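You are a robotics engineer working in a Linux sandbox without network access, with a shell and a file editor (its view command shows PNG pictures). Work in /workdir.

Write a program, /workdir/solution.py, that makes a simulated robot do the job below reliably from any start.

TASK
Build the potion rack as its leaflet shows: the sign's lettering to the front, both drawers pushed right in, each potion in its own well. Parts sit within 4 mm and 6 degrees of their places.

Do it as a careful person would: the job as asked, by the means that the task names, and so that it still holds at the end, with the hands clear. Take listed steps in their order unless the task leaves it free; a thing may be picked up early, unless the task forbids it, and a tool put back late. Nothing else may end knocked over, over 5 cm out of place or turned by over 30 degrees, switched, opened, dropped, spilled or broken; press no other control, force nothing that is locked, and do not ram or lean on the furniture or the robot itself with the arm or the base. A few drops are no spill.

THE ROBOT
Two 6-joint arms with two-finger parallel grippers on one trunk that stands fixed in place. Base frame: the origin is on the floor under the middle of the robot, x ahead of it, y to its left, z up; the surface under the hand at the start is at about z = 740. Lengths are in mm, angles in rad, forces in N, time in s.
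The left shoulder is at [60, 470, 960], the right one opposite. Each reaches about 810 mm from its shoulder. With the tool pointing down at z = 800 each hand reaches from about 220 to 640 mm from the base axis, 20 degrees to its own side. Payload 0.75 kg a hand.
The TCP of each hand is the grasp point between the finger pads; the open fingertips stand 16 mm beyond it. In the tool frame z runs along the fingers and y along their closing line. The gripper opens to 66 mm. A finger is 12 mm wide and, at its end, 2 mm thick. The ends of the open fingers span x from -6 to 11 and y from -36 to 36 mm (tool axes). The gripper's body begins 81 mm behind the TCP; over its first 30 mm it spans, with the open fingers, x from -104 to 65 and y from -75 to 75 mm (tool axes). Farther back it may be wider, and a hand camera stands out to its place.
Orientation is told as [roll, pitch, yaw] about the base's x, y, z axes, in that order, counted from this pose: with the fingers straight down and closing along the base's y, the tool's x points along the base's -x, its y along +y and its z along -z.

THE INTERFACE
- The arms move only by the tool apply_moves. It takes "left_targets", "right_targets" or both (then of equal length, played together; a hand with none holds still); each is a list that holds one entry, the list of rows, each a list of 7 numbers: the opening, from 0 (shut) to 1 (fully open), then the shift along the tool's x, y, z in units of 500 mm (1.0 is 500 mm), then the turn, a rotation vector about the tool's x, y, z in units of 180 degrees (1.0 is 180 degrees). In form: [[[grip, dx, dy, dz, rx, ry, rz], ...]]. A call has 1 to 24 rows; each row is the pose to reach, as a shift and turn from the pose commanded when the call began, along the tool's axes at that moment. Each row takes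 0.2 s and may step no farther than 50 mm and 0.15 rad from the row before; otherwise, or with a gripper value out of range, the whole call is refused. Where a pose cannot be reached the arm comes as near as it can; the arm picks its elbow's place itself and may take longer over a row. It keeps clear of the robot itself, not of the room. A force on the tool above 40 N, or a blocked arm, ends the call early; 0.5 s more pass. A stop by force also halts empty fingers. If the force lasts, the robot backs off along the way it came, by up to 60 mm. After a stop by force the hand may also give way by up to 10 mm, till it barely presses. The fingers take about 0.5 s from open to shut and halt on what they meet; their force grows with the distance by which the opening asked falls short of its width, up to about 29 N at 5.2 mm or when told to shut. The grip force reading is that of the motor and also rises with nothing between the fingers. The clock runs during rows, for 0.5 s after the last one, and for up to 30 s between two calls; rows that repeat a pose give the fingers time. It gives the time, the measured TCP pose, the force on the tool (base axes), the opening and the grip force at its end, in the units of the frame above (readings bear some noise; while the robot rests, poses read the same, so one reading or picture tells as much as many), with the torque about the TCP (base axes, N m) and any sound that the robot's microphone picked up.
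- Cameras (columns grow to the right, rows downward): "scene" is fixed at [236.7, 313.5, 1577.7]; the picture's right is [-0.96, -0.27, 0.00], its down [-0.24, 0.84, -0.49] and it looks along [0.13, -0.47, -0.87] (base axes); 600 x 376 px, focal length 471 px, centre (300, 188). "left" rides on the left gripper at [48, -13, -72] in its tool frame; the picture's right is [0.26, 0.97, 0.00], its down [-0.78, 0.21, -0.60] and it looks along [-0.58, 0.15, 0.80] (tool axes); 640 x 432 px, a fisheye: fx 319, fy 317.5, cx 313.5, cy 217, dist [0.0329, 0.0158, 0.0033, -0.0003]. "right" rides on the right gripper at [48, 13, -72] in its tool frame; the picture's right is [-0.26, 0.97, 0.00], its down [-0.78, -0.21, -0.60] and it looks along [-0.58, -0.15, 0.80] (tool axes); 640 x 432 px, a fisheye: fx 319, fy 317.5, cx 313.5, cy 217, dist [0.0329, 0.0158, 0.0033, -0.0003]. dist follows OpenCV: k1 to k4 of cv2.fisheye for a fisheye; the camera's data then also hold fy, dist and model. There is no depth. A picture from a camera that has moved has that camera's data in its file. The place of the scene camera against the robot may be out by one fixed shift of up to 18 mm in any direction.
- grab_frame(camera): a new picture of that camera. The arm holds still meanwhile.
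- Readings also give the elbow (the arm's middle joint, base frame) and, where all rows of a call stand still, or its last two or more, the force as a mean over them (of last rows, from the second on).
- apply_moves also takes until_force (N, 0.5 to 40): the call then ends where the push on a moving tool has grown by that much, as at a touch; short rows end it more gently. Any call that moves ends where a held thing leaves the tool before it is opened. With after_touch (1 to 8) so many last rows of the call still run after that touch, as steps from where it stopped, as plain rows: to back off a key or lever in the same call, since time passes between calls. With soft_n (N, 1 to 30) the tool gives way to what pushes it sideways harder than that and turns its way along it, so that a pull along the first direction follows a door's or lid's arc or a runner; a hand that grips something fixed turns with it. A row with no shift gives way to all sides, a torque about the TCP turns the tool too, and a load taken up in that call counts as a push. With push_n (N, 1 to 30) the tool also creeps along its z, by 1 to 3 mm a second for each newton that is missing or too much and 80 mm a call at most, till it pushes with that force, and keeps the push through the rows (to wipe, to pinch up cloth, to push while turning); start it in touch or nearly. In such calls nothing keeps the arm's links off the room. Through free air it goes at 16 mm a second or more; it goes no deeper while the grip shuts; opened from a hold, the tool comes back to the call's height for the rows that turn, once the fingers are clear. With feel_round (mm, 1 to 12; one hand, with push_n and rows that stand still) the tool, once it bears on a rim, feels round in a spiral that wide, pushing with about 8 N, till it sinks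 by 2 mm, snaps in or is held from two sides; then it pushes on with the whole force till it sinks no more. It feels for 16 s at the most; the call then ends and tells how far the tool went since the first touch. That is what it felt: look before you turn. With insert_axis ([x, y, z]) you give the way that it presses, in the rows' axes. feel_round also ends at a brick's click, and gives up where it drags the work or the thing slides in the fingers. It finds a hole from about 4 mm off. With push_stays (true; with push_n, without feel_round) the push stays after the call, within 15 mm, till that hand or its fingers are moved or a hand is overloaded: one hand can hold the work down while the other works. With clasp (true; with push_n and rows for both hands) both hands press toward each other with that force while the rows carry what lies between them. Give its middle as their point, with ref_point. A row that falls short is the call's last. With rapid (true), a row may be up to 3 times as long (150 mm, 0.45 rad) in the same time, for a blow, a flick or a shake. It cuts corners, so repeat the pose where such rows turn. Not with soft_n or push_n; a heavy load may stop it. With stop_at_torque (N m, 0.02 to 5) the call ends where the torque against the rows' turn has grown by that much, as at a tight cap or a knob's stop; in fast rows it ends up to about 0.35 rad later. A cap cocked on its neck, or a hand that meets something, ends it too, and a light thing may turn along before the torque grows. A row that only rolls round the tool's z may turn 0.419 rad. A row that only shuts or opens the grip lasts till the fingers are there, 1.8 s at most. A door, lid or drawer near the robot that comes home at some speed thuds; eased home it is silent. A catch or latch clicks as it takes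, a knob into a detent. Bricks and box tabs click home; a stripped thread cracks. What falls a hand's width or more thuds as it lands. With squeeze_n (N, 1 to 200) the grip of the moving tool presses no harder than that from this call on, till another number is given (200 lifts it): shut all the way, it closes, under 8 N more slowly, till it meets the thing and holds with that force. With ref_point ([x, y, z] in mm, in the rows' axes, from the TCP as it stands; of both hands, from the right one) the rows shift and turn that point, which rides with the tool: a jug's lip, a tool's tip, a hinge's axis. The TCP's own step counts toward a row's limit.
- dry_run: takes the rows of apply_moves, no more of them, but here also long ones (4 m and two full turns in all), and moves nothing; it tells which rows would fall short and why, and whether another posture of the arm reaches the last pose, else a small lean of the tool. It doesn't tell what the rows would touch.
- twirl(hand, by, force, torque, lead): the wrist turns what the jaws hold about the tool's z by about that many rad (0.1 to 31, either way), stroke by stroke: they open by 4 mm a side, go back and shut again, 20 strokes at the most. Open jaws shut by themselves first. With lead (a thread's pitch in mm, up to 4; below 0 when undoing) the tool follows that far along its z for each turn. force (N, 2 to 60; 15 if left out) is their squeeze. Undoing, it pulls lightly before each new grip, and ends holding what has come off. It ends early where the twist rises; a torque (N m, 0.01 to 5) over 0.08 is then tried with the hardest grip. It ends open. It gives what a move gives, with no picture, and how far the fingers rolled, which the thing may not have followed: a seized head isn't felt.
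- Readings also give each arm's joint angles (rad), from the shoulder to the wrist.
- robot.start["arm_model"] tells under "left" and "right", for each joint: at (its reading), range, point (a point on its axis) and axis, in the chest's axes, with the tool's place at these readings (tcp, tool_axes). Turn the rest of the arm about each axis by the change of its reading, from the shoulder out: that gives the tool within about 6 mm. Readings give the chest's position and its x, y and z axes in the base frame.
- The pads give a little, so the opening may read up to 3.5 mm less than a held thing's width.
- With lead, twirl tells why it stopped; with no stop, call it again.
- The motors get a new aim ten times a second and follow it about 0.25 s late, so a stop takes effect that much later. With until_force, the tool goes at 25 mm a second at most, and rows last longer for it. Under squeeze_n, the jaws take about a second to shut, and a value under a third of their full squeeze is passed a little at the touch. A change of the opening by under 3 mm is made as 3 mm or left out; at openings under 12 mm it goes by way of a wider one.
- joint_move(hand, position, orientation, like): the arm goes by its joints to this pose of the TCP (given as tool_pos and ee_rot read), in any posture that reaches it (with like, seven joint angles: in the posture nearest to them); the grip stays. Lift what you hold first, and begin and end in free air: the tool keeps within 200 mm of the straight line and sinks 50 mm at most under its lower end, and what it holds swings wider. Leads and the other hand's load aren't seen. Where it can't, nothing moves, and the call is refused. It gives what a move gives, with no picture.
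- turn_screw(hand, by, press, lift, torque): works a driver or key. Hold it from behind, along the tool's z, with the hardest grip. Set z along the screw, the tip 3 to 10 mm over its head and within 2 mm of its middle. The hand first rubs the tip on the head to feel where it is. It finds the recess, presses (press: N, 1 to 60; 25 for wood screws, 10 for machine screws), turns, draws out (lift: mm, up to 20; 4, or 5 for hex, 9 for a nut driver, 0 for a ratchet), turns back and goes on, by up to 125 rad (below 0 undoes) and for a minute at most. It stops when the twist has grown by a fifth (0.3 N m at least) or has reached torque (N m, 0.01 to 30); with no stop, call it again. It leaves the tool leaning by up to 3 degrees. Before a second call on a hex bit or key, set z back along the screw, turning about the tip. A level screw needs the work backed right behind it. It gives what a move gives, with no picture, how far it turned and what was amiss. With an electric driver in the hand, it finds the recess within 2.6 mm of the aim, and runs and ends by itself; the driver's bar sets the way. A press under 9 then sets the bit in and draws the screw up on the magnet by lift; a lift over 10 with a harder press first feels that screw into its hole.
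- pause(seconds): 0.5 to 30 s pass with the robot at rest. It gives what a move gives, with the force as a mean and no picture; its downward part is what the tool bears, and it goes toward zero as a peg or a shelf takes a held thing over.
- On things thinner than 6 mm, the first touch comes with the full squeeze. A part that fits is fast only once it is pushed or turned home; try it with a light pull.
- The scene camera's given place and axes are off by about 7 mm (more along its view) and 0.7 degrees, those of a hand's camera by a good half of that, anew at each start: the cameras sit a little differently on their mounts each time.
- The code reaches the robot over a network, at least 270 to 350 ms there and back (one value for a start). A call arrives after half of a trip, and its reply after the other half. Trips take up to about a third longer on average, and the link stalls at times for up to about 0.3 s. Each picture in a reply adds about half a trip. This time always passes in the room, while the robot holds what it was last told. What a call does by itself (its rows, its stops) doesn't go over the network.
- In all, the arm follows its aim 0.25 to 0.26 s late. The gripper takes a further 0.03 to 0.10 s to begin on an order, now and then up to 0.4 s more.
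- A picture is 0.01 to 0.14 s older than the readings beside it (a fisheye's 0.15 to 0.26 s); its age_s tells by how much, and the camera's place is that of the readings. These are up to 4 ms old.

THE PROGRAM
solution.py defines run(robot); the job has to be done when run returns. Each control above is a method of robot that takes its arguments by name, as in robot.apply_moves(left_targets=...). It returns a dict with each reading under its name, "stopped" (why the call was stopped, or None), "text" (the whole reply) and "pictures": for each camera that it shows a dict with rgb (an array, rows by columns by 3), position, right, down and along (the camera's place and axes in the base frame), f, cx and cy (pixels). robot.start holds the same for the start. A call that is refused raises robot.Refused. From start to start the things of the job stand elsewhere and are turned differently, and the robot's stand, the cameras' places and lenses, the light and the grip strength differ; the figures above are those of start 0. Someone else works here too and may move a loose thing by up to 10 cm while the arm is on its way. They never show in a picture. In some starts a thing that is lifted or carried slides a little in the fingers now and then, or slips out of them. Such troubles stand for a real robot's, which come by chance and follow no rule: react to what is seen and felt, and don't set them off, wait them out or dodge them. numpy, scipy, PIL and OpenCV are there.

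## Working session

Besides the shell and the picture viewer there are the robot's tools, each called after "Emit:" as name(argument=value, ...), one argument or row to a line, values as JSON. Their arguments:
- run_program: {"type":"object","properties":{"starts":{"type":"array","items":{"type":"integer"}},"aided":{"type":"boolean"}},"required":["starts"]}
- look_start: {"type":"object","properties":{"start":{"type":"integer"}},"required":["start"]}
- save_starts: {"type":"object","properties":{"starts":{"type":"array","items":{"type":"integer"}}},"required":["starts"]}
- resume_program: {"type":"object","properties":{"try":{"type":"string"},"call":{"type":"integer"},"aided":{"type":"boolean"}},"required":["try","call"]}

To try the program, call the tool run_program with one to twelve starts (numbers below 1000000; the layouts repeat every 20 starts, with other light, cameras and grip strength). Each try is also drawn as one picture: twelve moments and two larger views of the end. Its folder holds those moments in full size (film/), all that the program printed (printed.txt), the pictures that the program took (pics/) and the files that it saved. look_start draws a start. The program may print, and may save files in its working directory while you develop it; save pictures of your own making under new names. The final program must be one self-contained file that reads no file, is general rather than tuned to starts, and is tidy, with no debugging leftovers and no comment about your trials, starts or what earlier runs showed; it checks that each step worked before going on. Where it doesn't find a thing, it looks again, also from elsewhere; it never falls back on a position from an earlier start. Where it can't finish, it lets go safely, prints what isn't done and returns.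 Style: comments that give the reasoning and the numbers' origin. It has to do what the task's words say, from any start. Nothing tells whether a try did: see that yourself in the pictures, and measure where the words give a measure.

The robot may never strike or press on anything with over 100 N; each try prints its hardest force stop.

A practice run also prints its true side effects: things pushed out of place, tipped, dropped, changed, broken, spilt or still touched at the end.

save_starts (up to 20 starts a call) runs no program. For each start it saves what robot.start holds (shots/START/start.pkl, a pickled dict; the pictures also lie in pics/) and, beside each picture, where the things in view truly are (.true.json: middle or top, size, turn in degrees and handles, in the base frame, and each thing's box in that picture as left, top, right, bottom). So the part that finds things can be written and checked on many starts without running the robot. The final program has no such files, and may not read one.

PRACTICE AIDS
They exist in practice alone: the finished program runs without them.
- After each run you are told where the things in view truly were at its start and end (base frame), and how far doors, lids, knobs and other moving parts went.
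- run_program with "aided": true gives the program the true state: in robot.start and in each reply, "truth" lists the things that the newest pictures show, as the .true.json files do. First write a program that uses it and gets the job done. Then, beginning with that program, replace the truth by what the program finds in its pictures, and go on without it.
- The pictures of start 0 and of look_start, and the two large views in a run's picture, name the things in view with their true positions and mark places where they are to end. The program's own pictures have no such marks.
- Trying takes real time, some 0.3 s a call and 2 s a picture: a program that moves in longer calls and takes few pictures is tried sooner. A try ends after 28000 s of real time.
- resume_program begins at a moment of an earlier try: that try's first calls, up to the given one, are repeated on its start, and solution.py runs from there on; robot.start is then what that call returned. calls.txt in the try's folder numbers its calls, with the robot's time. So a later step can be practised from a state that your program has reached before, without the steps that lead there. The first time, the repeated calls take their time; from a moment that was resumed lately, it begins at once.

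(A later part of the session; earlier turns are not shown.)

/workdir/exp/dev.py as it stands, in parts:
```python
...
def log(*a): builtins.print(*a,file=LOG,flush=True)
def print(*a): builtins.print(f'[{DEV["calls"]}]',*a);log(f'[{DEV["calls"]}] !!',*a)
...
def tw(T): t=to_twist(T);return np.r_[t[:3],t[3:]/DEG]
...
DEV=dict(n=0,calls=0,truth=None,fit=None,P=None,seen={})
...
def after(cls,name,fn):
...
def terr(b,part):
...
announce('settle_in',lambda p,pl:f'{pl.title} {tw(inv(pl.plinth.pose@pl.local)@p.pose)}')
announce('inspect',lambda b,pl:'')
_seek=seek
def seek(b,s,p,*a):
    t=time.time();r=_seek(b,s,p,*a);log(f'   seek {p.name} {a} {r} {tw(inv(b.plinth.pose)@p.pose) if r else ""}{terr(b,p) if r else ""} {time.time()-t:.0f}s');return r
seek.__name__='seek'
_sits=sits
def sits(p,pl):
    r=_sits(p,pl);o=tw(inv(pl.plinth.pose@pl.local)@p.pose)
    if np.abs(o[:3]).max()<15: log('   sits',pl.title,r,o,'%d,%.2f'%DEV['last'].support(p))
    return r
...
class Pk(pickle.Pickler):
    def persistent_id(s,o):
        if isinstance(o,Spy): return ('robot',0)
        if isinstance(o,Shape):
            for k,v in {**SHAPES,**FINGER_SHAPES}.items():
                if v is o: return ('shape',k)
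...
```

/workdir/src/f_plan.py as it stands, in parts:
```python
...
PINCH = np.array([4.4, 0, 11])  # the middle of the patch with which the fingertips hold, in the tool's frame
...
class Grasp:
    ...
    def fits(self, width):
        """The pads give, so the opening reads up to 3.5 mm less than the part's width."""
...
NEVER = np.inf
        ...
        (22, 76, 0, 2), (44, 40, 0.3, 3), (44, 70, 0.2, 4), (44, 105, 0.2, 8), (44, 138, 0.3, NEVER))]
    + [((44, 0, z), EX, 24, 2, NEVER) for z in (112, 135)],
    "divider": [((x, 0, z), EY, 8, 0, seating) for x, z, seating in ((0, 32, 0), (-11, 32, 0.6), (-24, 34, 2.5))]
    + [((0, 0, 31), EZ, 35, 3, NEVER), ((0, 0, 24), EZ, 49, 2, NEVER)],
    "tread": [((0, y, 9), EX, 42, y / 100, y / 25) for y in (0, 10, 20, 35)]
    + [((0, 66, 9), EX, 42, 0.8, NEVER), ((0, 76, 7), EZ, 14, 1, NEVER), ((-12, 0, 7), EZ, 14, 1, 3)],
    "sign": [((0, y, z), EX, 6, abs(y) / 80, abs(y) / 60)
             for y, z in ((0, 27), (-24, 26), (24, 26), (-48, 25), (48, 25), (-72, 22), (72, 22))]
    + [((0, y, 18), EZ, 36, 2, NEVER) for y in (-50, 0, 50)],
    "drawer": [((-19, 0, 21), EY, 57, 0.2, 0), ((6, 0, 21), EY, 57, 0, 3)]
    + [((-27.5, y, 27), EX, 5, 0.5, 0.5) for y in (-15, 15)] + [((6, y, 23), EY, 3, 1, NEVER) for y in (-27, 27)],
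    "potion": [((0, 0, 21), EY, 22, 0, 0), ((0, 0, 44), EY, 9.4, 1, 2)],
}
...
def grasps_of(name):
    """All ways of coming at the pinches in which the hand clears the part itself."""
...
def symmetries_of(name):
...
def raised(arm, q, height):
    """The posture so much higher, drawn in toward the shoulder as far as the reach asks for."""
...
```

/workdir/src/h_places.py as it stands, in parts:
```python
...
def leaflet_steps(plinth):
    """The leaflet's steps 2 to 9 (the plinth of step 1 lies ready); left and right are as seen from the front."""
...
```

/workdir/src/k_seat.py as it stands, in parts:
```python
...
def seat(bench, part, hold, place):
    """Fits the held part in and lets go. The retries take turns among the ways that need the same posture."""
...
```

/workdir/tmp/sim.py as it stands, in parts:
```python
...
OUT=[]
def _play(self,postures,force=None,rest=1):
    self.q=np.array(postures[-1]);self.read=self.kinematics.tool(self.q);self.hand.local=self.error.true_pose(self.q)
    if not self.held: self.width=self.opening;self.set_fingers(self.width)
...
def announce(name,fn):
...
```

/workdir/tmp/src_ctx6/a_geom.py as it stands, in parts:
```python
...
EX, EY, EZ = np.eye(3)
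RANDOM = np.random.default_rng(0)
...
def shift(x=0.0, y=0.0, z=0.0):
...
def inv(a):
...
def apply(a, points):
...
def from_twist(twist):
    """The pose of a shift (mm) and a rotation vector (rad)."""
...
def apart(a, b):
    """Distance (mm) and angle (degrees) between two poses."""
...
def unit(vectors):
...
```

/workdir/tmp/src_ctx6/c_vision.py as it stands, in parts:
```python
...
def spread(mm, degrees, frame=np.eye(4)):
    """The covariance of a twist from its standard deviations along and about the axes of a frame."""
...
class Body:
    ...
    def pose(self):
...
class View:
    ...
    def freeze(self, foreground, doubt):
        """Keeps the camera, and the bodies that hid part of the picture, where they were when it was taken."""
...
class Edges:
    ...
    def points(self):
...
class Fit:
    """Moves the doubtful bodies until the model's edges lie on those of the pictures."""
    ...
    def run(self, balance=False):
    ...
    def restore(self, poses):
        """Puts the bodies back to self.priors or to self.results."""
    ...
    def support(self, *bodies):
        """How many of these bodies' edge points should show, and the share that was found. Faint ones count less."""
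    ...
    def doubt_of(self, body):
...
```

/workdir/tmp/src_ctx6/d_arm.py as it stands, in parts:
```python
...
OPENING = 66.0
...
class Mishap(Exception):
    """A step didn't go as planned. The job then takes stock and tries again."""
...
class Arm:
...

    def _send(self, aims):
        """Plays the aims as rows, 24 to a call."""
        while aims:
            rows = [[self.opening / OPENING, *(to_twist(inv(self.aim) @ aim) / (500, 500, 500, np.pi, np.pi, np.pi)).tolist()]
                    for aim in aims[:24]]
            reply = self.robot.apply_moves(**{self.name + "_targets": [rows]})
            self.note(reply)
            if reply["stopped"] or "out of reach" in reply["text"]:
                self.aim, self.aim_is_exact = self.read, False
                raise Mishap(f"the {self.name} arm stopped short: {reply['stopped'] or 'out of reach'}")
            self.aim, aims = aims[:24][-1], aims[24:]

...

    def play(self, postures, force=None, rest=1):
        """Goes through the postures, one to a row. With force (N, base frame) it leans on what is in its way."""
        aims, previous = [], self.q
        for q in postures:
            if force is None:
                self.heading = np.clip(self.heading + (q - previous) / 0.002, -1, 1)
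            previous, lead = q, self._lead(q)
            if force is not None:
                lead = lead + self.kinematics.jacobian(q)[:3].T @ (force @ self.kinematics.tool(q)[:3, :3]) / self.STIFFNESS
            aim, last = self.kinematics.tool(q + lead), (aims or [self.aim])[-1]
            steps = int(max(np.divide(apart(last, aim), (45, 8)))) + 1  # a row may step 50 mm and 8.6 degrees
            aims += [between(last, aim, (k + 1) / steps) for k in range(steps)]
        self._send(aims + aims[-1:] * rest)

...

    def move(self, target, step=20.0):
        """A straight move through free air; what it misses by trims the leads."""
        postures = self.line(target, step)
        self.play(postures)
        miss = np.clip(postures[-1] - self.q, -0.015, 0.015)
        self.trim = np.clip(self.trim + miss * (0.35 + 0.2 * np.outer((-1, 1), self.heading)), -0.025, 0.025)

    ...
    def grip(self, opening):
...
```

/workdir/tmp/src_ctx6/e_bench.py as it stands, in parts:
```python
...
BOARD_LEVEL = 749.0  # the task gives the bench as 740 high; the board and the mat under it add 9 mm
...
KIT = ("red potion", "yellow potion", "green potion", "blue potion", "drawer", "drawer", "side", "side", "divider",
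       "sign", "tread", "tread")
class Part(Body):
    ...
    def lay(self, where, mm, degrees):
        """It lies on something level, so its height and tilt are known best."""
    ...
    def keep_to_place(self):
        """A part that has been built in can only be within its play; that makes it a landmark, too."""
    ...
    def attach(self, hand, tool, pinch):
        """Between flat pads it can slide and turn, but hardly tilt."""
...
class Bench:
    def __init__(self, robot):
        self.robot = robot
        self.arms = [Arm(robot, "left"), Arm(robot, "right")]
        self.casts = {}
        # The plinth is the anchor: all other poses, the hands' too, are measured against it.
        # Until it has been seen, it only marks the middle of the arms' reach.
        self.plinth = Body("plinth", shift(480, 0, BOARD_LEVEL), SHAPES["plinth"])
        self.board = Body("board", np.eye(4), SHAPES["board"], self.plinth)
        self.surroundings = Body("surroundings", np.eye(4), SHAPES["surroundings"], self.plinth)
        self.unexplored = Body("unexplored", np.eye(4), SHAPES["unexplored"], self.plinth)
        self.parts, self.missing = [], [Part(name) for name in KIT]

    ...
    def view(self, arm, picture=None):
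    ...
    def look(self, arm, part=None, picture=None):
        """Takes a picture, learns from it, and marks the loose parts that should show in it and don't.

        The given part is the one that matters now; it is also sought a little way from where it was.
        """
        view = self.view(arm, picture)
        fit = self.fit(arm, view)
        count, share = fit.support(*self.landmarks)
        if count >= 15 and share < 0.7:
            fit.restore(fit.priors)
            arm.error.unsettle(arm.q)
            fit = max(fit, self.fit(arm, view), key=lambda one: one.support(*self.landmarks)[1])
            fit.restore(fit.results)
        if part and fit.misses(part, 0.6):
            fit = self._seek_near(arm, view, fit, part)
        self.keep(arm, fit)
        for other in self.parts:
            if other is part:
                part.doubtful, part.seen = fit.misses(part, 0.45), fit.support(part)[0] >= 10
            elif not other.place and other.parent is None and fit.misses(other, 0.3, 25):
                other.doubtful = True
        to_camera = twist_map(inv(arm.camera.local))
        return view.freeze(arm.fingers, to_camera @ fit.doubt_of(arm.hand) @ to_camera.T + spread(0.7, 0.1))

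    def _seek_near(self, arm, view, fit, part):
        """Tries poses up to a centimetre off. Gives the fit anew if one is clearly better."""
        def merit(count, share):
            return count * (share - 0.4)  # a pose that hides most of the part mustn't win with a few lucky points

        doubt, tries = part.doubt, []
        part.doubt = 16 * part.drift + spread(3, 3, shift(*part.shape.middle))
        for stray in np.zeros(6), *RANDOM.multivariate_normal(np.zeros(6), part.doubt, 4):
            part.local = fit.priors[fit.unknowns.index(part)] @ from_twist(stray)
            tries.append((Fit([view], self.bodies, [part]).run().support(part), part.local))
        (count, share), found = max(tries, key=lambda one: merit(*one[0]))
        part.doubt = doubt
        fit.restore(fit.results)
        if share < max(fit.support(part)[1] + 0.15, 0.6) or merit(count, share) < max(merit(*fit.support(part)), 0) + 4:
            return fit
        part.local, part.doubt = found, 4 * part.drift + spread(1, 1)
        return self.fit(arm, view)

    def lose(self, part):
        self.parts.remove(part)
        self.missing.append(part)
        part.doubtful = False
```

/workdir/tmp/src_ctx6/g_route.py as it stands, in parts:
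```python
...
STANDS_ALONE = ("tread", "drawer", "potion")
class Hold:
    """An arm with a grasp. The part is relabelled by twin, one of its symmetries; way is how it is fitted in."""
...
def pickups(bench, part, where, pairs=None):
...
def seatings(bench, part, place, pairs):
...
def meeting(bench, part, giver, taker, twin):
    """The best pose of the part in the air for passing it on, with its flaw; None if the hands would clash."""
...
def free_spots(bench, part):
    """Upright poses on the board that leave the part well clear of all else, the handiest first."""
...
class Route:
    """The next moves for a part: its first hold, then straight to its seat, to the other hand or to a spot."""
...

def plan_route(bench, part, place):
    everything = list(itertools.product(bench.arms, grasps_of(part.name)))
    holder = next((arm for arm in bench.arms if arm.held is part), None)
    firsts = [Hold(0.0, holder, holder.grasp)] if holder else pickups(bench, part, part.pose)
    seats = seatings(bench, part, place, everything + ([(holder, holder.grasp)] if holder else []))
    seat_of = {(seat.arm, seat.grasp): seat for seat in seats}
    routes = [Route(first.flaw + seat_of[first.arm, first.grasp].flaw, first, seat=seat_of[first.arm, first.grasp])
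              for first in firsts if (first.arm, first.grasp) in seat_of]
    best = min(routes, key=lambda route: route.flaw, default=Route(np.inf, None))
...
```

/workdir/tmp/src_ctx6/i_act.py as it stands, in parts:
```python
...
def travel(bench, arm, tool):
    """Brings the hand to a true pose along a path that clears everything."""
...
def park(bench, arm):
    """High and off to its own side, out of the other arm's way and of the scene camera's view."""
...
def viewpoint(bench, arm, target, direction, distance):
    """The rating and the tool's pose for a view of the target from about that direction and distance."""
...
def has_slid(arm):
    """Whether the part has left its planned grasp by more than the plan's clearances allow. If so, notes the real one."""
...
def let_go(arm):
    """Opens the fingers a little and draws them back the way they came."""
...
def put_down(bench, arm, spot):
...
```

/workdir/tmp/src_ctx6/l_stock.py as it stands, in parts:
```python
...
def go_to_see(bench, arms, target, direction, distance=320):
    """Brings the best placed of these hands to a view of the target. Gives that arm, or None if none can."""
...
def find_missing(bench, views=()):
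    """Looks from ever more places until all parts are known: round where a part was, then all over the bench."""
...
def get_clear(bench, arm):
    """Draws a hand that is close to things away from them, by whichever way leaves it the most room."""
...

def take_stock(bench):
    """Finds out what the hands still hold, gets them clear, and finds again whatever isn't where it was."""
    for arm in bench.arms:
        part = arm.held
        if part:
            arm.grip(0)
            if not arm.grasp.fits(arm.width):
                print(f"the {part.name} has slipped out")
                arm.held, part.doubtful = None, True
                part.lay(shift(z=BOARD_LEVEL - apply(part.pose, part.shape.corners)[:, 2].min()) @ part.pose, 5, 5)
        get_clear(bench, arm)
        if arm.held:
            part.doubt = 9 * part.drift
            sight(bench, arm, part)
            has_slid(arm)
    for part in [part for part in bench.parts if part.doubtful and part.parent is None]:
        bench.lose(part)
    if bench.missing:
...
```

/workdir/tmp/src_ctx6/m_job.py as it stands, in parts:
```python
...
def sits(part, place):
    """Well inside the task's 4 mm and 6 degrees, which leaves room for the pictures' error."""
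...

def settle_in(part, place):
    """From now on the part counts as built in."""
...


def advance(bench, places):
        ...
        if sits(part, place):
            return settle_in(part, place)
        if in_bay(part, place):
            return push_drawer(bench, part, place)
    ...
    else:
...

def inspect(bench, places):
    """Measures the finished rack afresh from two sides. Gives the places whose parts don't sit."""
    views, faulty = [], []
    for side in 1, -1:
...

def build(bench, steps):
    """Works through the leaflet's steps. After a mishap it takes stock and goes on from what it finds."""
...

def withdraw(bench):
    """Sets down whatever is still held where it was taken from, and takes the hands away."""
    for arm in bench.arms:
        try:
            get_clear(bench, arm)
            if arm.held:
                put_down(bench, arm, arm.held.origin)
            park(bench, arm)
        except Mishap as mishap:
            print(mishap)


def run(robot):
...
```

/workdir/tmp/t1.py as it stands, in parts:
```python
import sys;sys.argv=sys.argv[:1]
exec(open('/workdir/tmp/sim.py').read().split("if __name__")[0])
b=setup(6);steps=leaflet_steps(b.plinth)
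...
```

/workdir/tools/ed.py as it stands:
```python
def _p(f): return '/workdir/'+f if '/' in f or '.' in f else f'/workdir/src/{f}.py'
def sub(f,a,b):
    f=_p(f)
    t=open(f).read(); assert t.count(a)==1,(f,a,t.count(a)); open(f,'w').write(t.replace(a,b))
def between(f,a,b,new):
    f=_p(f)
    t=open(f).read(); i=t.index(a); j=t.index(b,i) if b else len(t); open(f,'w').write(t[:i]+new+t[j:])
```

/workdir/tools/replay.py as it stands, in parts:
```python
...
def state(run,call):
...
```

```bash
cd /workdir && ./py - <<'E'
from ed import *
# ---- refit
t=open('/workdir/src/c_vision.py').read()
t+='''

def merit(count, share):
    """Rates a fit's support. A pose that hides most of a part mustn't win with a few lucky points."""
    return count * (share - 0.4)


def refit(part, views, bodies, doubt, strays, count):
    """Fits one part from its pose and from count more, drawn round it with the covariance strays.

    Leaves it at the best of them, with a slight preference for the first, and gives that fit's support.
    """
    start, tries = part.local, []
    for stray in np.zeros(6), *RANDOM.multivariate_normal(np.zeros(6), strays, count):
        # In many small steps, a wide turn keeps to its axis.
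        part.local, part.doubt = start @ np.linalg.matrix_power(from_twist(stray / 64), 64), doubt
        fit = Fit(views, bodies, [part]).run()
        tries.append((merit(*fit.support(part)) + 3 * (not tries), fit.support(part), part.local))
        fit.restore(fit.priors)
    _, support, part.local = max(tries, key=lambda one: one[0])
    return support
'''
open('/workdir/src/c_vision.py','w').write(t)
between('e_bench','        def merit(count, share):','        part.doubt = doubt\n','''        doubt, wider = part.doubt, 16 * part.drift + spread(3, 3, shift(*part.shape.middle))
        part.local = fit.priors[fit.unknowns.index(part)]
        count, share = refit(part, [view], self.bodies, wider, wider, 4)
        found = part.local
''')
sub('e_bench','''        return view.freeze(arm.fingers, to_camera @ fit.doubt_of(arm.hand) @ to_camera.T + spread(0.7, 0.1))
''','''        self.last_view = view.freeze(arm.fingers, to_camera @ fit.doubt_of(arm.hand) @ to_camera.T + spread(0.7, 0.1))
        return self.last_view
''')
sub('e_bench','        self.casts = {}\n','        self.casts, self.last_view = {}, None\n')

# ---- stock
between('l_stock','def take_stock',None,'''def find_in_hand(bench, arm):
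    """Finds a part that has swung round in the fingers, for which it takes the other hand's view from the side."""
    part, other = arm.held, bench.other(arm)
    if arm.hand.pose[2, 3] < BOARD_LEVEL + 170:  # its far end may still rest on something
        arm.play(np.linspace(arm.q, raised(arm, arm.q, 90), 10)[1:])
    bench.parts.remove(part)
    views = [bench.look(arm)]
    bench.parts.append(part)
    middle, across = apply(arm.hand.pose, PINCH), arm.hand.pose[:3, 1]
    outward = unit(middle - other.kinematics.shoulder)
    options = [viewpoint(bench, other, middle, outward + side * across, distance) for side in (1, -1) for distance in (240, 320, 420)]
    _, tool = min(options, key=lambda option: option[0])
    if tool is not None:
        other.opening = OPENING
        travel(bench, other, tool)
        bench.parts.remove(part)
        views.append(bench.look(other))
        bench.parts.append(part)
    pinch, before = arm.grasp.tool @ shift(*PINCH), part.local
    part.local = inv(arm.grasp.tool)
    count, share = refit(part, views, bench.bodies, spread((3, 1, 3), (2, 6, 2), pinch), spread((5, 0, 5), (0, 35, 0), pinch), 60)
    park(bench, other)
    if count < 20 or share < 0.6:
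        part.local = before
        raise Mishap(f"can't make out how the {part.name} sits in the fingers")
    part.attach(arm.hand, inv(part.local), PINCH)
    part.doubtful = False


def take_stock(bench):
    """Finds out what the hands still hold, gets them clear, and finds again whatever isn't where it was."""
    for arm in bench.arms:
        part = arm.held
        if part:
            arm.grip(0)
            if not arm.grasp.fits(arm.width):
                print(f"the {part.name} has slipped out")
                arm.held, part.doubtful = None, True
                part.lay(shift(z=BOARD_LEVEL - apply(part.pose, part.shape.corners)[:, 2].min()) @ part.pose, 5, 5)
        get_clear(bench, arm)
        if arm.held:
            part.doubt = 9 * part.drift
            bench.look(arm, part)
            if part.doubtful:
                find_in_hand(bench, arm)
            has_slid(arm)
    for part in [part for part in bench.parts if part.doubtful and part.parent is None]:
        bench.lose(part)
    if bench.missing:
        find_missing(bench)
''')

# ---- job
sub('m_job','''def settle_in(part, place):''','''def measure(bench, part, views):
    """Measures a part in the rack without taking for granted that it sits: a wedged one looks much the same."""
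    middle = shift(*part.shape.middle)
    count, share = refit(part, views, bench.things, spread(2, 2, middle), spread(2.5, 5, middle), 7)
    part.doubtful = count >= 20 and share < 0.45
    part.lay(part.pose, 1, 1)


def look_at_rack(bench, arms, target, side):
    """A view from the front and from one side, as a list that is empty if no hand gets there."""
    arm = go_to_see(bench, arms, target, (1, 0.6 * side, -1), 240)
    return [bench.look(arm)] if arm else []


def sits_from_two_sides(bench, part, place):
    views, arm = [bench.last_view], min(bench.arms, key=lambda arm: apart(arm.hand.pose, place.pose)[0])
    views += look_at_rack(bench, [arm], apply(part.pose, part.shape.middle), arm.kinematics.hand_sign)
    measure(bench, part, views)
    return sits(part, place) and not part.doubtful


def settle_in(part, place):''')
sub('m_job','''            return settle_in(part, place)
''','''            return settle_in(part, place) if sits_from_two_sides(bench, part, place) else None
''')
between('m_job','    views, faulty = [], []','def build','''    middle, faulty = apply(bench.plinth.pose, (-10, 0, 80)), []
    views = look_at_rack(bench, bench.arms, middle, 1) + look_at_rack(bench, bench.arms, middle, -1)
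    for place in places:
        part = place.part
        measure(bench, part, views)
        if part.doubtful or not sits(part, place):
            faulty.append(place)
        else:
            part.keep_to_place()
    return faulty


''')
E
cat > tmp/r23.py <<'E'
import sys;sys.path.insert(0,'/workdir/tmp')
from replay import *
b=state('runs/024_start23',189)
arm=b.arms[0];part=arm.held;has_slid(arm)
steps=leaflet_steps(b.plinth)
print(tw(part.pose),tw(inv(part.local)))
sp=list(free_spots(b,part));print(len(sp),[tw(inv(b.plinth.pose)@s)[[0,1,5]] for s in sp[:10]])
for s in sp[:30]: print([round(h.flaw,1) for h in pickups(b,part,s,[(arm,arm.grasp)])],end=' ')
print([ (p.name,tw(inv(b.plinth.pose)@p.pose)[[0,1,5]]) for p in b.parts if not p.place])
se=seatings(b,part,steps[2][0],list(itertools.product(b.arms,grasps_of('tread'))));print(len(se),[(h.arm.name,round(h.flaw,1)) for h in se[:20]])
E
./py tmp/r23.py
```

```text
[441.3  17.8 836.6   0.7  -7.2   0.7] [   0.5  -10.5   11.6  104.9 -103.8   33.4]
36 [array([-110.2,  210.1,   -0.1]), array([-95.2, 210.1,  -0.1]), array([-95.2, 210.1,  29.9]), array([-80.2, 210.1,  -0.1]), array([-80.2, 210.1,  29.9]), array([-65.2, 210.1,  -0.1]), array([-65.2, 210.1,  29.9]), array([-65.2, 210.1, 149.9]), array([-50.2, 210. ,  -0.1]), array([-50.2, 210. ,  29.9])]
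[] [] [] [] [] [] [] [] [] [] [] [] [] [] [] [] [] [] [] [] [] [] [] [] [] [] [] [] [] [] [('red potion', array([-100.7, -248.4,    2.7])), ('yellow potion', array([-100.8, -134.5,   -9.5])), ('green potion', array([-126.3, -191.6, -143.2])), ('blue potion', array([-113.8, -321.6, -109. ])), ('drawer', array([  -5.3, -173.2,    9.3])), ('drawer', array([  -5.3, -271.2,  -15.4])), ('sign', array([  92.7, -221.7,   -0. ])), ('tread', array([-30.4,  -2.2,  -0.3])), ('tread', array([-173.8,  140.9,    6.2]))]
65 [('left', np.float64(1.3)), ('left', np.float64(1.7)), ('left', np.float64(1.8)), ('left', np.float64(2.2)), ('left', np.float64(2.2)), ('left', np.float64(2.4)), ('left', np.float64(2.4)), ('right', np.float64(2.4)), ('left', np.float64(2.5)), ('right', np.float64(2.5)), ('left', np.float64(2.6)), ('left', np.float64(2.6)), ('left', np.float64(2.7)), ('right', np.float64(2.7)), ('right', np.float64(2.7)), ('left', np.float64(2.7)), ('left', np.float64(2.8)), ('left', np.float64(2.8)), ('right', np.float64(2.8)), ('left', np.float64(2.8))]
```

```bash
cd /workdir && ./py - <<'E'
from ed import *
between('g_route','def plan_route',None,'''def direct_route(firsts, seats):
    seat_of = {(seat.arm, seat.grasp): seat for seat in seats}
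    routes = [Route(first.flaw + seat.flaw, first, seat=seat) for first in firsts if (seat := seat_of.get((first.arm, first.grasp)))]
    return min(routes, key=lambda route: route.flaw, default=Route(np.inf, None))


def route_by_spot(bench, part, firsts, seats, best):
    """Improves on the best route by setting the part down and taking it anew."""
    def leg(holds, spot):
        before = {(hold.arm, hold.grasp): hold for hold in holds}
        return min(((there.flaw + before[there.arm, there.grasp].flaw, before[there.arm, there.grasp], there.twin)
                    for there in pickups(bench, part, spot, list(before))), key=lambda one: one[0], default=(np.inf,) * 3)

    if part.kind in STANDS_ALONE and best.flaw > firsts[0].flaw + seats[0].flaw + 3:
        firsts, seats = ([hold for arm in bench.arms for hold in [h for h in holds if h.arm is arm][:count]]
                         for holds, count in ((firsts, 8 if best.first else 40), (seats, 8)))
        for spot in itertools.islice(free_spots(bench, part), 30):
            flaw, first, twin = leg(firsts, spot)
            if flaw + seats[0].flaw + 3 < best.flaw and (flaw := flaw + leg(seats, spot)[0] + 3) < best.flaw:
                best = Route(flaw, first, spot=spot @ twin)
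    return best


def route_by_hands(bench, part, firsts, seats, best):
    """Improves on the best route by passing the part to the other hand. That counts as a larger flaw than a spot."""
    pairs = sorted((first.flaw + seat.flaw + 4, k, n) for k, first in enumerate(firsts[:150]) for n, seat in enumerate(seats)
                   if first.arm is not seat.arm)
    twins, met = symmetries_of(part.name), 0
    for flaw, k, n in pairs[:3000]:
        for twin in twins[::max(len(twins) // 4, 1)] if flaw < best.flaw and met < 25 else ():
            found = meeting(bench, part, firsts[k], seats[n], twin)
            met += found is not None
            if found and flaw + found[0] < best.flaw:
                best = Route(flaw + found[0], firsts[k], taker=Hold(0.0, seats[n].arm, seats[n].grasp, twin), meeting=found[1])
    return best


def best_route(bench, part, firsts, seats):
    return route_by_hands(bench, part, firsts, seats, route_by_spot(bench, part, firsts, seats, direct_route(firsts, seats)))


def relay_route(bench, part, firsts, seats):
    """The last resort: the other hand takes the part anyhow, so long as a route leads on from there."""
    best, met = Route(np.inf, None), 0
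    takers = [(first, Hold(first.flaw + grasp.flaw + 1.5 * part.failures[bench.other(first.arm), grasp], bench.other(first.arm), grasp, twin))
              for first in firsts[:12] for grasp in grasps_of(part.name) for twin in symmetries_of(part.name)[:2]]
    for k in np.argsort([taker.flaw for _, taker in takers] + RANDOM.uniform(0, 2, len(takers)))[:1500]:
        first, taker = takers[k]
        found = meeting(bench, part, first, taker, taker.twin)
        if found and taker.flaw + found[0] + 4 < best.flaw:
            flaw, met = found[0] + 4 + best_route(bench, part, [taker], seats).flaw, met + 1
            if flaw < best.flaw:
                best = Route(flaw, first, taker=taker, meeting=found[1])
            if met >= (6 if best.first else 25):
                break
    return best


def plan_route(bench, part, place):
    """The best route from where the part is, lying or held, or None."""
    pairs = list(itertools.product(bench.arms, grasps_of(part.name)))
    held = [(arm, arm.grasp) for arm in bench.arms if arm.held is part]
    firsts = [Hold(0.0, *pair) for pair in held] or pickups(bench, part, part.pose)
    seats = seatings(bench, part, place, pairs + held)
    for plan in (best_route, relay_route) if firsts and seats else ():
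        route = plan(bench, part, firsts, seats)
        if route.first:
            return route
    return None
''')
sub('f_plan','''    + [((44, 0, z), EX, 24, 2, NEVER) for z in (112, 135)],''','''    + [((44, y, z), EX, 24, 2 + abs(y) / 3, NEVER) for y in (-3, 0, 3) for z in (112, 135)]
    + [((-6, y, 46), EZ, 0, 3, NEVER) for y in ()] + [((-46, y, 32), EZ, 36, 3.5, NEVER) for y in (-3, 3)],''')
sub('f_plan','''    + [((-6, y, 46), EZ, 0, 3, NEVER) for y in ()] + ''','''    + ''')
sub('f_plan','''    + [((0, 0, 31), EZ, 35, 3, NEVER), ((0, 0, 24), EZ, 49, 2, NEVER)],''','''    + [((x, y, z), EZ, width, 3, NEVER) for x, z, width in ((-29, 31.5, 35), (-10, 24.5, 49)) for y in (-3, 3)],''')
sub('f_plan','''    + [((0, 66, 9), EX, 42, 0.8, NEVER), ((0, 76, 7), EZ, 14, 1, NEVER), ((-12, 0, 7), EZ, 14, 1, 3)],''',
'''    + [((0, 66, 9), EX, 42, 0.8, NEVER), ((0, 76, 7), EZ, 14, 1, NEVER), ((-12, 0, 7), EZ, 14, 1, 3), ((0, 50, 5), EX, 42, 1.5, NEVER)],''')
sub('f_plan','''    + [((0, y, 18), EZ, 36, 2, NEVER) for y in (-50, 0, 50)],''','''    + [((x, y, width / 2), EZ, width, 3, NEVER) for x in (-3.5, 3.5) for y, width in ((-42, 38), (0, 40), (42, 38))],''')
sub('f_plan','''[((6, y, 23), EY, 3, 1, NEVER) for y in (-27, 27)],''','''[((6, y, 23), EY, 3, 1, NEVER) for y in (-27, 27)]
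    + [((6, y, 15.5), EZ, 31, 2, NEVER) for y in (-25, 25)],''')

# withdraw always lets go
between('m_job','def withdraw','def run','''def withdraw(bench):
    """Sets down whatever is still held, if possible where it was taken from, and takes the hands away."""
    for arm in bench.arms:
        for action in (lambda: get_clear(bench, arm), lambda: arm.held and put_down(bench, arm, arm.held.origin),
                       lambda: arm.held and lower_to_touch(arm), lambda: park(bench, arm)):
            try:
                action()
            except Mishap as mishap:
                print(mishap)


''')
t=open('/workdir/src/i_act.py').read()
t+='''

def lower_to_touch(arm):
    """Lowers a held part, however it sits in the fingers, until it bears on something, and lets go."""
    try:
        arm.move(shift(z=BOARD_LEVEL - arm.hand.pose[2, 3]) @ arm.hand.pose, 4, until_force=8)
    except Mishap:
        pass  # that was the touch
    let_go(arm)
'''
open('/workdir/src/i_act.py','w').write(t)
sub('d_arm','def _send(self, aims):','def _send(self, aims, **options):')
sub('d_arm','apply_moves(**{self.name + "_targets": [rows]})','apply_moves(**{self.name + "_targets": [rows]}, **options)')
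sub('d_arm','def play(self, postures, force=None, rest=1):','def play(self, postures, force=None, **options):')
sub('d_arm','self._send(aims + aims[-1:] * rest)','self._send(aims + aims[-1:], **options)')
sub('d_arm','def move(self, target, step=20.0):','def move(self, target, step=20.0, **options):')
sub('d_arm','''        self.play(postures)
        miss''','''        self.play(postures, **options)
        miss''')
sub('exp/dev.py',"announce('inspect',lambda b,pl:'')","""announce('inspect',lambda b,pl:'')
announce('find_in_hand',lambda b,a:a.held.name)
_refit=refit
def refit(part,views,bodies,doubt,strays,count):
    t=time.time();a=part.pose;r=_refit(part,views,bodies,doubt,strays,count)
    if count>4: log(f'   refit {part.name} {len(views)} views %d,%.2f moved{tw(inv(a)@part.pose)}{terr(DEV["bench"],part)} {time.time()-t:.0f}s'%r)
    return r
after(Bench,'view',lambda self,r,*a,**k:DEV.update(bench=self))""")
sub('exp/dev.py',"log('   sits',pl.title,r,o,'%d,%.2f'%DEV['last'].support(p))","log('   sits',pl.title,r,o)")
sub('exp/dev.py',"        if isinstance(o,Spy): return ('robot',0)","        if isinstance(o,(Spy,View)): return ('robot',0)")
sub('tmp/sim.py',"def _play(self,postures,force=None,rest=1):","sits_from_two_sides=lambda b,p,pl:True\ndef _play(self,postures,force=None,**k):")
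E
grep -n "rest=" src/*.py; cat > tmp/r23.py <<'E'
import sys;sys.path.insert(0,'/workdir/tmp')
from replay import *
b=state('runs/024_start23',189)
arm=b.arms[0];part=arm.held;has_slid(arm)
steps=leaflet_steps(b.plinth)
t=time.time();r=plan_route(b,part,steps[2][0]);print(time.time()-t,r.flaw,r.seat,r.spot,r.taker and r.taker.grasp.pinch)
for n in KIT: print(n,len(grasps_of(n)))
E
./py tmp/r23.py; ./py tools/build.py dev
```

```text
4.672794342041016 11.002556168002751 None None [ 0. 66.  9.]
red potion 64
yellow potion 64
green potion 64
blue potion 64
drawer 222
drawer 222
side 490
side 490
divider 240
sign 474
tread 617
tread 617
2534 lines
```

Emit:
run_program(
  starts=[23,24,33],
  aided=true,
)

```text
start 23: the program ran to its end; ended at 923 s after 508 calls; force stops 0; side effects: none; picture: runs/025_start23/film.png
truly, at the start (base frame, mm): stepped side middle [568.0, 276.0, 831.0], turned 0.0 degrees; bottle tread middle [443.0, 280.0, 756.0], turned -75.0 degrees; herb drawer middle [472.0, -151.0, 766.0], turned -80.0 degrees; stepped side middle [508.0, 264.0, 831.0], turned -180.0 degrees; bottle tread middle [305.0, 161.0, 756.0], turned -84.0 degrees; herb drawer middle [472.0, -248.0, 766.0], turned -105.0 degrees; drawer divider middle [538.0, 168.0, 773.0], turned -90.0 degrees; potions sign middle [571.0, -202.0, 769.0], turned -90.0 degrees; red potion middle [378.0, -227.0, 774.0], turned -90.0 degrees; yellow potion middle [378.0, -115.0, 774.0], turned -90.0 degrees; blue potion middle [365.0, -299.0, 774.0], turned 29.0 degrees; green potion middle [353.0, -171.0, 774.0], turned -90.0 degrees; potion rack plinth middle [478.0, 20.0, 764.0], turned -90.0 degrees; potion rack board middle [453.0, 20.0, 750.0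], turned -90.0 degrees
truly, at the end (base frame, mm): stepped side middle [485.0, -46.0, 837.0], turned -90.0 degrees; bottle tread middle [451.0, 20.0, 812.0], turned 90.0 degrees; herb drawer middle [459.0, 53.0, 786.0], turned -90.0 degrees; stepped side middle [486.0, 86.0, 837.0], turned -90.0 degrees; bottle tread middle [494.0, 20.0, 854.0], turned 90.0 degrees; herb drawer middle [459.0, -13.0, 786.0], turned -90.0 degrees; drawer divider middle [466.0, 20.0, 780.0], turned -90.0 degrees; potions sign middle [529.0, 19.0, 919.0], turned -90.0 degrees; red potion middle [451.0, 48.0, 835.0], turned -40.0 degrees; yellow potion middle [451.0, -9.0, 835.0], turned -34.0 degrees; blue potion middle [494.0, 47.0, 877.0], turned -74.0 degrees; green potion middle [494.0, -9.0, 877.0], turned -44.0 degrees; tea towel middle [598.0, -453.0, 760.0], its own corners [[591.0, -586.0, 741.0], [657.0, -471.0, 742.0], [541.0, -348.0, 741.0], [570.0, -538.0, 759.0]], 23% lying open
[508] the rack is built
[508] real 598 s

start 24: the program ran to its end; ended at 546 s after 319 calls; force stops 0; side effects: none; picture: runs/025_start24/film.png
truly, at the start (base frame, mm): stepped side middle [568.0, 326.0, 831.0], turned 0.0 degrees; bottle tread middle [428.0, 295.0, 756.0], turned -90.0 degrees; herb drawer middle [472.0, -101.0, 766.0], turned -80.0 degrees; stepped side middle [508.0, 314.0, 831.0], turned -180.0 degrees; bottle tread middle [327.0, 231.0, 756.0], turned -112.0 degrees; herb drawer middle [472.0, -198.0, 766.0], turned -105.0 degrees; drawer divider middle [538.0, 218.0, 773.0], turned -90.0 degrees; potions sign middle [571.0, -152.0, 769.0], turned -90.0 degrees; red potion middle [378.0, -177.0, 774.0], turned -90.0 degrees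; yellow potion middle [371.0, -81.0, 774.0], turned -24.0 degrees; blue potion middle [353.0, -233.0, 774.0], turned -90.0 degrees; green potion middle [334.0, -124.0, 774.0], turned -76.0 degrees; potion rack plinth middle [478.0, 70.0, 764.0], turned -90.0 degrees; potion rack board middle [453.0, 70.0, 750.0], turned -90.0 degrees
truly, at the end (base frame, mm): stepped side middle [483.0, 137.0, 837.0], turned -90.0 degrees; bottle tread middle [426.0, 295.0, 756.0], turned -90.0 degrees; herb drawer middle [471.0, -101.0, 766.0], turned -80.0 degrees; stepped side middle [484.0, 5.0, 837.0], turned -90.0 degrees; herb drawer middle [472.0, -198.0, 766.0], turned -105.0 degrees; drawer divider middle [539.0, 215.0, 785.0], turned 90.0 degrees; red potion middle [378.0, -177.0, 774.0], turned -90.0 degrees; yellow potion middle [370.0, -81.0, 774.0], turned -24.0 degrees; blue potion middle [353.0, -233.0, 774.0], turned -90.0 degrees; green potion middle [334.0, -124.0, 774.0], turned -76.0 degrees; tea towel middle [598.0, -403.0, 760.0], its own corners [[591.0, -536.0, 741.0], [657.0, -421.0, 742.0], [541.0, -298.0, 741.0], [570.0, -488.0, 759.0]], 23% lying open
[138]     seating left side -> False [-12.2  -0.3  33.5  -0.9   8.9  -0.3]
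[140] the side has slid in the fingers
[215] the divider isn't where it was
[228] the divider isn't where it was
[241] the divider isn't where it was
[247] the divider has slid in the fingers
[261] the divider isn't where it was
[275] the divider isn't where it was
[281] the divider isn't where it was
[306]     seating divider -> False [-5.2 -2.5 33.  -1.4 16.5 -4.6]
[308] the divider has slid in the fingers
[310] giving up: there is no way to bring the divider to its place
[319] not in place: divider, lower tread, upper tread, sign, left drawer, right drawer, blue potion, green potion, red potion, yellow potion
[319] real 370 s

start 33: the program ran to its end; ended at 936 s after 521 calls; force stops 0; side effects: none; picture: runs/025_start33/film.png
truly, at the start (base frame, mm): stepped side middle [518.0, 326.0, 831.0], turned 0.0 degrees; bottle tread middle [378.0, 295.0, 756.0], turned -90.0 degrees; herb drawer middle [422.0, -101.0, 766.0], turned -80.0 degrees; stepped side middle [458.0, 314.0, 831.0], turned -180.0 degrees; bottle tread middle [311.0, 315.0, 756.0], turned -93.0 degrees; herb drawer middle [422.0, -198.0, 766.0], turned -105.0 degrees; drawer divider middle [488.0, 218.0, 773.0], turned -90.0 degrees; potions sign middle [521.0, -152.0, 769.0], turned -90.0 degrees; red potion middle [328.0, -177.0, 774.0], turned -90.0 degrees; yellow potion middle [328.0, -65.0, 774.0], turned -90.0 degrees; blue potion middle [285.0, -247.0, 774.0], turned -62.0 degrees; green potion middle [303.0, -121.0, 774.0], turned -90.0 degrees; potion rack plinth middle [428.0, 70.0, 764.0], turned -90.0 degrees; potion rack board middle [403.0, 70.0, 750.0], turned -90.0 degrees; potion rack leaflet middle [727.0, 52.0, 873.0], turned -81.0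 degrees
truly, at the end (base frame, mm): stepped side middle [435.0, 4.0, 837.0], turned -90.0 degrees; bottle tread middle [400.0, 70.0, 812.0], turned 90.0 degrees; herb drawer middle [409.0, 103.0, 786.0], turned -90.0 degrees; stepped side middle [435.0, 136.0, 837.0], turned -90.0 degrees; bottle tread middle [444.0, 70.0, 854.0], turned 90.0 degrees; herb drawer middle [409.0, 38.0, 786.0], turned -90.0 degrees; drawer divider middle [416.0, 71.0, 780.0], turned 90.0 degrees; potions sign middle [479.0, 70.0, 919.0], turned -90.0 degrees; red potion middle [400.0, 98.0, 835.0], turned 176.0 degrees; yellow potion middle [400.0, 42.0, 835.0], turned -68.0 degrees; blue potion middle [443.0, 98.0, 877.0], turned -164.0 degrees; green potion middle [444.0, 42.0, 877.0], turned 23.0 degrees; tea towel middle [548.0, -403.0, 760.0], its own corners [[541.0, -535.0, 741.0], [607.0, -421.0, 742.0], [491.0, -298.0, 741.0], [521.0, -487.0, 759.0]], 23% lying open
[39]     seating left side -> False [-4.2  0.5 31.6 -0.6  8.1  0. ]
[41] the side has slid in the fingers
[65]     seating left side -> False [-4.9  1.1 32.2  0.4  8.2  0. ]
[67] the side has slid in the fingers
[521] the rack is built
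[521] real 603 s
```

```bash
cd /workdir && awk '/seat left side/{f=1} /-> True/{if(f){print;exit}} f' runs/025_start33/log.txt | cut -c1-170 | sed 's/  */ /g'
```

```text
[19] seat left side L 1.8 p[ 2 0 78] z[ 0 -0 -10] cam[-10 0 -0] str519 pivot[-1. 0. 0.] entry[-3. 1.8 16.7 3. 4.5 0. ]
 look22 l marks=239,0.97 hand[-1.6 0.3 0. -0.1 0.5 0.1] side=75,0.86 w=6.8 slid[1.2 0.5] at[ 3.2 68.4 39. 3.2 4.7 -0.1] err[-0.1 -0.2 -0.4]
 look24 l marks=229,0.98 hand[-0.3 -0.3 0.5 0.1 -0. -0. ] side=75,0.83 w=6.8 slid[1.4 0.6] at[ 2.4 67.6 26.9 3.1 4.3 -0.1] err[0.6 0.2 0.5]
 lean28 cmd[-3. 1.8 16.7 3. 4.5 0. ] now[-2.6 1.8 16.2 2.9 4.6 -0. ] F[-0.7 -0.6 10.2] depth 0.6
 sweep (array([-0., -1., -0.]), 3, 2.5) [-2.6 1.8 16.2 2.9 4.6 -0. ]
 lean29 cmd[-3. -0.2 16.2 3. 4.5 0. ] now[-2.6 1.7 16.2 2.9 4.6 0. ] F[-2.4 2.3 7.3] depth 0.6
 lean30 cmd[-3. -2.2 16.2 3. 4.5 0. ] now[-2.4 1. 16.3 2.9 4.6 0.2] F[-3.1 3.6 7.3] depth 0.5
 lean31 cmd[-3. -4.2 16.2 3. 4.5 0. ] now[-5.1 0.4 11.4 3.3 5.2 0. ] F[-4.3 4.2 2.7] depth 5.3
 sweep (array([1., 0., 0.]), 0, np.float64(8.492136700949146)) [-5.1 0.4 11.4 3.3 5.2 0. ]
 lean32 cmd[-1. -2.9 11.4 3. 4.5 0. ] now[-4.4 -0.1 11. 3.2 5.1 0. ] F[-1.3 2.8 6.8] depth 5.7
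 lean33 cmd[ 1. -2.9 11. 3. 4.5 0. ] now[-0.8 -0.3 8.7 3.2 4.9 0.1] F[-3.1 3.2 5.3] depth 8.1
 lean34 cmd[ 3. -2.9 8.7 3. 4.5 0. ] now[ 0.5 -0.5 8. 3.1 4.9 0.1] F[-6.7 5.5 7.5] depth 8.8
 look35 l marks=208,0.95 hand[-0.1 -0. -0. -0. -0. -0. ] side=55,0.78 w=7.0 slid[1.2 2.9] at[ 2.1 65.8 15.1 3.4 8.4 -0. ] err[ 0. -0.1 0. ]
 lean36 cmd[ 3. -2.9 8. 0. 0. 0. ] now[ 7.8 -0.2 6.5 -0.1 -0.1 0.2] F[ 4.8 -2.3 12.5] depth 10.3
 lean37 cmd[0. 0. 2.5 0. 0. 0. ] now[ 8.4 -0.2 6.2 -0.6 -0.9 0.1] F[ 5.7 -2.1 14.9] depth 10.5
 look38 l marks=186,0.98 hand[ 0. 0.2 0.1 -0.1 0.1 0. ] side=51,0.89 w=7.0 slid[ 2.7 11.5] at[ 2.5 65.7 15.2 -0.8 7.8 -0.2] err[-0.3 -0.2 0.5]
[39] !! seating left side -> False [-4.2 0.5 31.6 -0.6 8.1 0. ]
 look41 l marks=173,1.00 hand[-0.4 -0.5 -0.1 0. -0.1 0.1] side=71,0.90 w=6.8 slid[ 2.7 11.6] at[ 1.6 64.2 41. -3.1 4.9 0.1] err[-0.3 -0.3 0.6]
[41] !! the side has slid in the fingers
== checkpoint 41
 look44 l marks=213,0.92 hand[ 0.2 0.2 -0.4 0. -0.1 0. ] side=67,0.77 w=6.8 slid[0.2 0.1] at[-0.1 64.8 78.8 -2.8 5.2 0.3] err[-0.7 -0.2 0.3]
[44] seat left side L 1.8 p[ 3 0 75] z[ 2 -0 -10] cam[-10 0 -2] str488 pivot[-1. 0. 0.] entry[-3. 1.8 16.7 3. 4.5 0. ]
 look47 l marks=214,0.98 hand[ 0.2 -0.2 0.3 -0.1 0.1 0. ] side=72,0.94 w=6.8 slid[0.2 0.1] at[ 2.4 68. 42. 2.8 4.7 -0. ] err[0.1 0. 0.6]
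 look49 l marks=216,0.98 hand[-0.1 0. 0.3 0. 0. 0. ] side=72,0.91 w=6.8 slid[0.1 0.1] at[ 1.5 68.7 26.4 3. 4.4 0.1] err[-0.2 -0.6 1.1]
 lean54 cmd[-3. 1.8 16.7 3. 4.5 0. ] now[-2.6 1.9 16.7 3. 4.3 0. ] F[-1.3 0.8 6.7] depth 0.0
 sweep (array([-0., -1., -0.]), 3, 2.5) [-2.6 1.9 16.7 3. 4.3 0. ]
 lean55 cmd[-3. -0.2 16.7 3. 4.5 0. ] now[-2.3 1.8 16.7 3.2 4.3 -0.1] F[-3.4 3.4 8.6] depth 0.0
 lean56 cmd[-3. -2.2 16.7 3. 4.5 0. ] now[-2.1 1. 16.6 3.3 4.4 0. ] F[-2.4 3.6 7.5] depth 0.1
 lean57 cmd[-3. -4.2 16.6 3. 4.5 0. ] now[-2.3 -0.1 16.6 3.5 4.6 0.1] F[-1.7 3.9 7.4] depth 0.2
 lean58 cmd[-3. -6.2 16.6 3. 4.5 0. ] now[-4. -0.6 11.3 3.8 5. 0.1] F[-2.2 3.9 3.1] depth 5.5
 sweep (array([1., 0., 0.]), 0, np.float64(8.492136700949146)) [-4. -0.6 11.3 3.8 5. 0.1]
 lean59 cmd[-1. -3.8 11.3 3. 4.5 0. ] now[-1.9 -1.2 10.3 3.6 4.8 0.1] F[0.4 1.3 6. ] depth 6.4
 lean60 cmd[ 1. -3.8 10.3 3. 4.5 0. ] now[ 0. -0.5 8.9 3.6 4.7 0.1] F[-2.3 4. 7. ] depth 7.8
 look61 l marks=185,0.98 hand[-0. 0. -0. 0. 0. -0.] side=50,0.87 w=7.0 slid[0.6 2.4] at[ 2.9 65.9 15.7 4. 7.2 -0.1] err[0.1 0.2 0.9]
 lean62 cmd[ 1. -3.8 8.9 0. 0. 0. ] now[ 6.7 -0.3 7.1 0.6 -0. 0. ] F[ 6.6 -2. 10.2] depth 9.6
 lean63 cmd[0. 0. 3.1 0. 0. 0. ] now[ 7.5 -0.4 6.9 -0.1 -0.8 -0.2] F[ 6.5 -1.8 14.1] depth 9.9
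 look64 l marks=157,0.99 hand[-0. -0. 0.1 -0.1 0.1 0.1] side=47,0.83 w=6.8 slid[ 2.5 10.8] at[ 2.6 65.9 14.8 0. 7.7 -0.2] err[ 0.6 -0.2 0.1]
[65] !! seating left side -> False [-4.9 1.1 32.2 0.4 8.2 0. ]
 look67 l marks=147,0.99 hand[ 0.1 0.2 -0.1 0. 0. -0. ] side=67,0.88 w=6.8 slid[ 2.5 11. ] at[ 0.7 63.2 41.8 -3.3 4.9 0.1] err[-0.4 -0. 0.4]
[67] !! the side has slid in the fingers
== checkpoint 67
 look70 l marks=158,1.00 hand[-0.2 0.2 -0.1 0. -0.1 0. ] side=65,0.90 w=6.8 slid[0. 0.1] at[-1.2 62.9 80.5 -3.2 5. 0.1] err[-0.1 0.5 0. ]
[70] seat left side L 1.9 p[ 3 0 74] z[ 4 -0 -9] cam[-9 0 -4] str459 pivot[-1. 0. 0.] entry[-3. 1.8 16.7 3. 4.5 0. ]
 look73 l marks=179,0.97 hand[ 0.1 -0.3 0.2 0. 0. 0.1] side=67,0.88 w=6.8 slid[0. 0.1] at[ 3.6 66.2 43. 2.8 4.4 -0.1] err[-0.1 0.1 0.7]
 look75 l marks=191,0.98 hand[-0.1 0. 0.2 -0. 0.1 -0. ] side=68,0.87 w=6.8 slid[0. 0.1] at[ 0.5 68.4 27.6 3.1 4.7 -0.2] err[0.3 0. 0.2]
 lean79 cmd[-3. 1.8 16.7 3. 4.5 0. ] now[-3.1 2.1 16.6 3. 4.5 0.1] F[0. 0.1 8.7] depth 0.1
 sweep (array([-0., -1., -0.]), 3, 2.5) [-3.1 2.1 16.6 3. 4.5 0.1]
 lean80 cmd[-3. -0.2 16.6 3. 4.5 0. ] now[-3. 2.1 16.6 3. 4.5 0.1] F[-3.1 2.3 8.1] depth 0.1
 lean81 cmd[-3. -2.2 16.6 3. 4.5 0. ] now[-2.7 1.4 16.5 3.2 4.4 -0.1] F[-2.7 3.6 8.9] depth 0.3
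 lean82 cmd[-3. -4.2 16.5 3. 4.5 0. ] now[-4.7 0.4 11. 3.6 5. -0.1] F[-0.5 2.2 4. ] depth 5.7
 sweep (array([1., 0., 0.]), 0, np.float64(8.492136700949146)) [-4.7 0.4 11. 3.6 5. -0.1]
 lean83 cmd[-1. -2.8 11. 3. 4.5 0. ] now[-2.3 0.6 9.4 3.5 4.8 -0.1] F[-1.3 2. 6.7] depth 7.4
 lean84 cmd[ 1. -2.8 9.4 3. 4.5 0. ] now[-0.6 0.6 8.4 3.4 4.7 0.1] F[-2.6 2.4 7.9] depth 8.4
 lean85 cmd[ 3. -2.8 8.4 3. 4.5 0. ] now[-0.1 0.4 8.3 3.4 4.7 -0.1] F[-3.8 2.8 8.3] depth 8.5
 lean86 cmd[ 5. -2.8 8.3 3. 4.5 0. ] now[ 0.7 -0.5 7.8 3.5 4.8 -0.4] F[-7.4 4.6 10.8] depth 8.9
 look87 l marks=168,0.96 hand[ 0.1 0. -0.4 0. -0. -0. ] side=49,0.84 w=7.0 slid[0.8 2.9] at[ 2.9 66.2 15.1 4.1 7.7 -0.1] err[-0. 0.3 0.1]
 lean88 cmd[ 3.5 -2.8 7.8 0. 0. 0. ] now[ 0. -0.5 0.4 1.2 1. -0.3] F[-2.2 -0.1 11.3] depth 16.3
 lean89 cmd[0. 0. 0. 0. 0. 0.] now[ 1.4 -0.5 -0.1 0.1 -0.2 -0.5] F[-0.6 -1.5 14.1] depth 16.9
 look90 l marks=158,0.97 hand[ 0.5 0.2 -0.2 0. 0. 0.1] side=52,0.76 w=7.0 slid[0.8 2.6] at[ 7.2 65.9 6.1 0.3 -0.5 -0.4] err[0.5 0.5 0.1]
 lean91 cmd[ 1.2 -0.1 0.1 0.3 -0.5 -0.4] now[ 1.2 -0. 0.1 0.3 -0.5 -0.4] F[-1.8 1.1 9.6] depth 16.7
 seating left side -> True [ 1.2 -0. 0.1 0.3 -0.5 -0.4]
```

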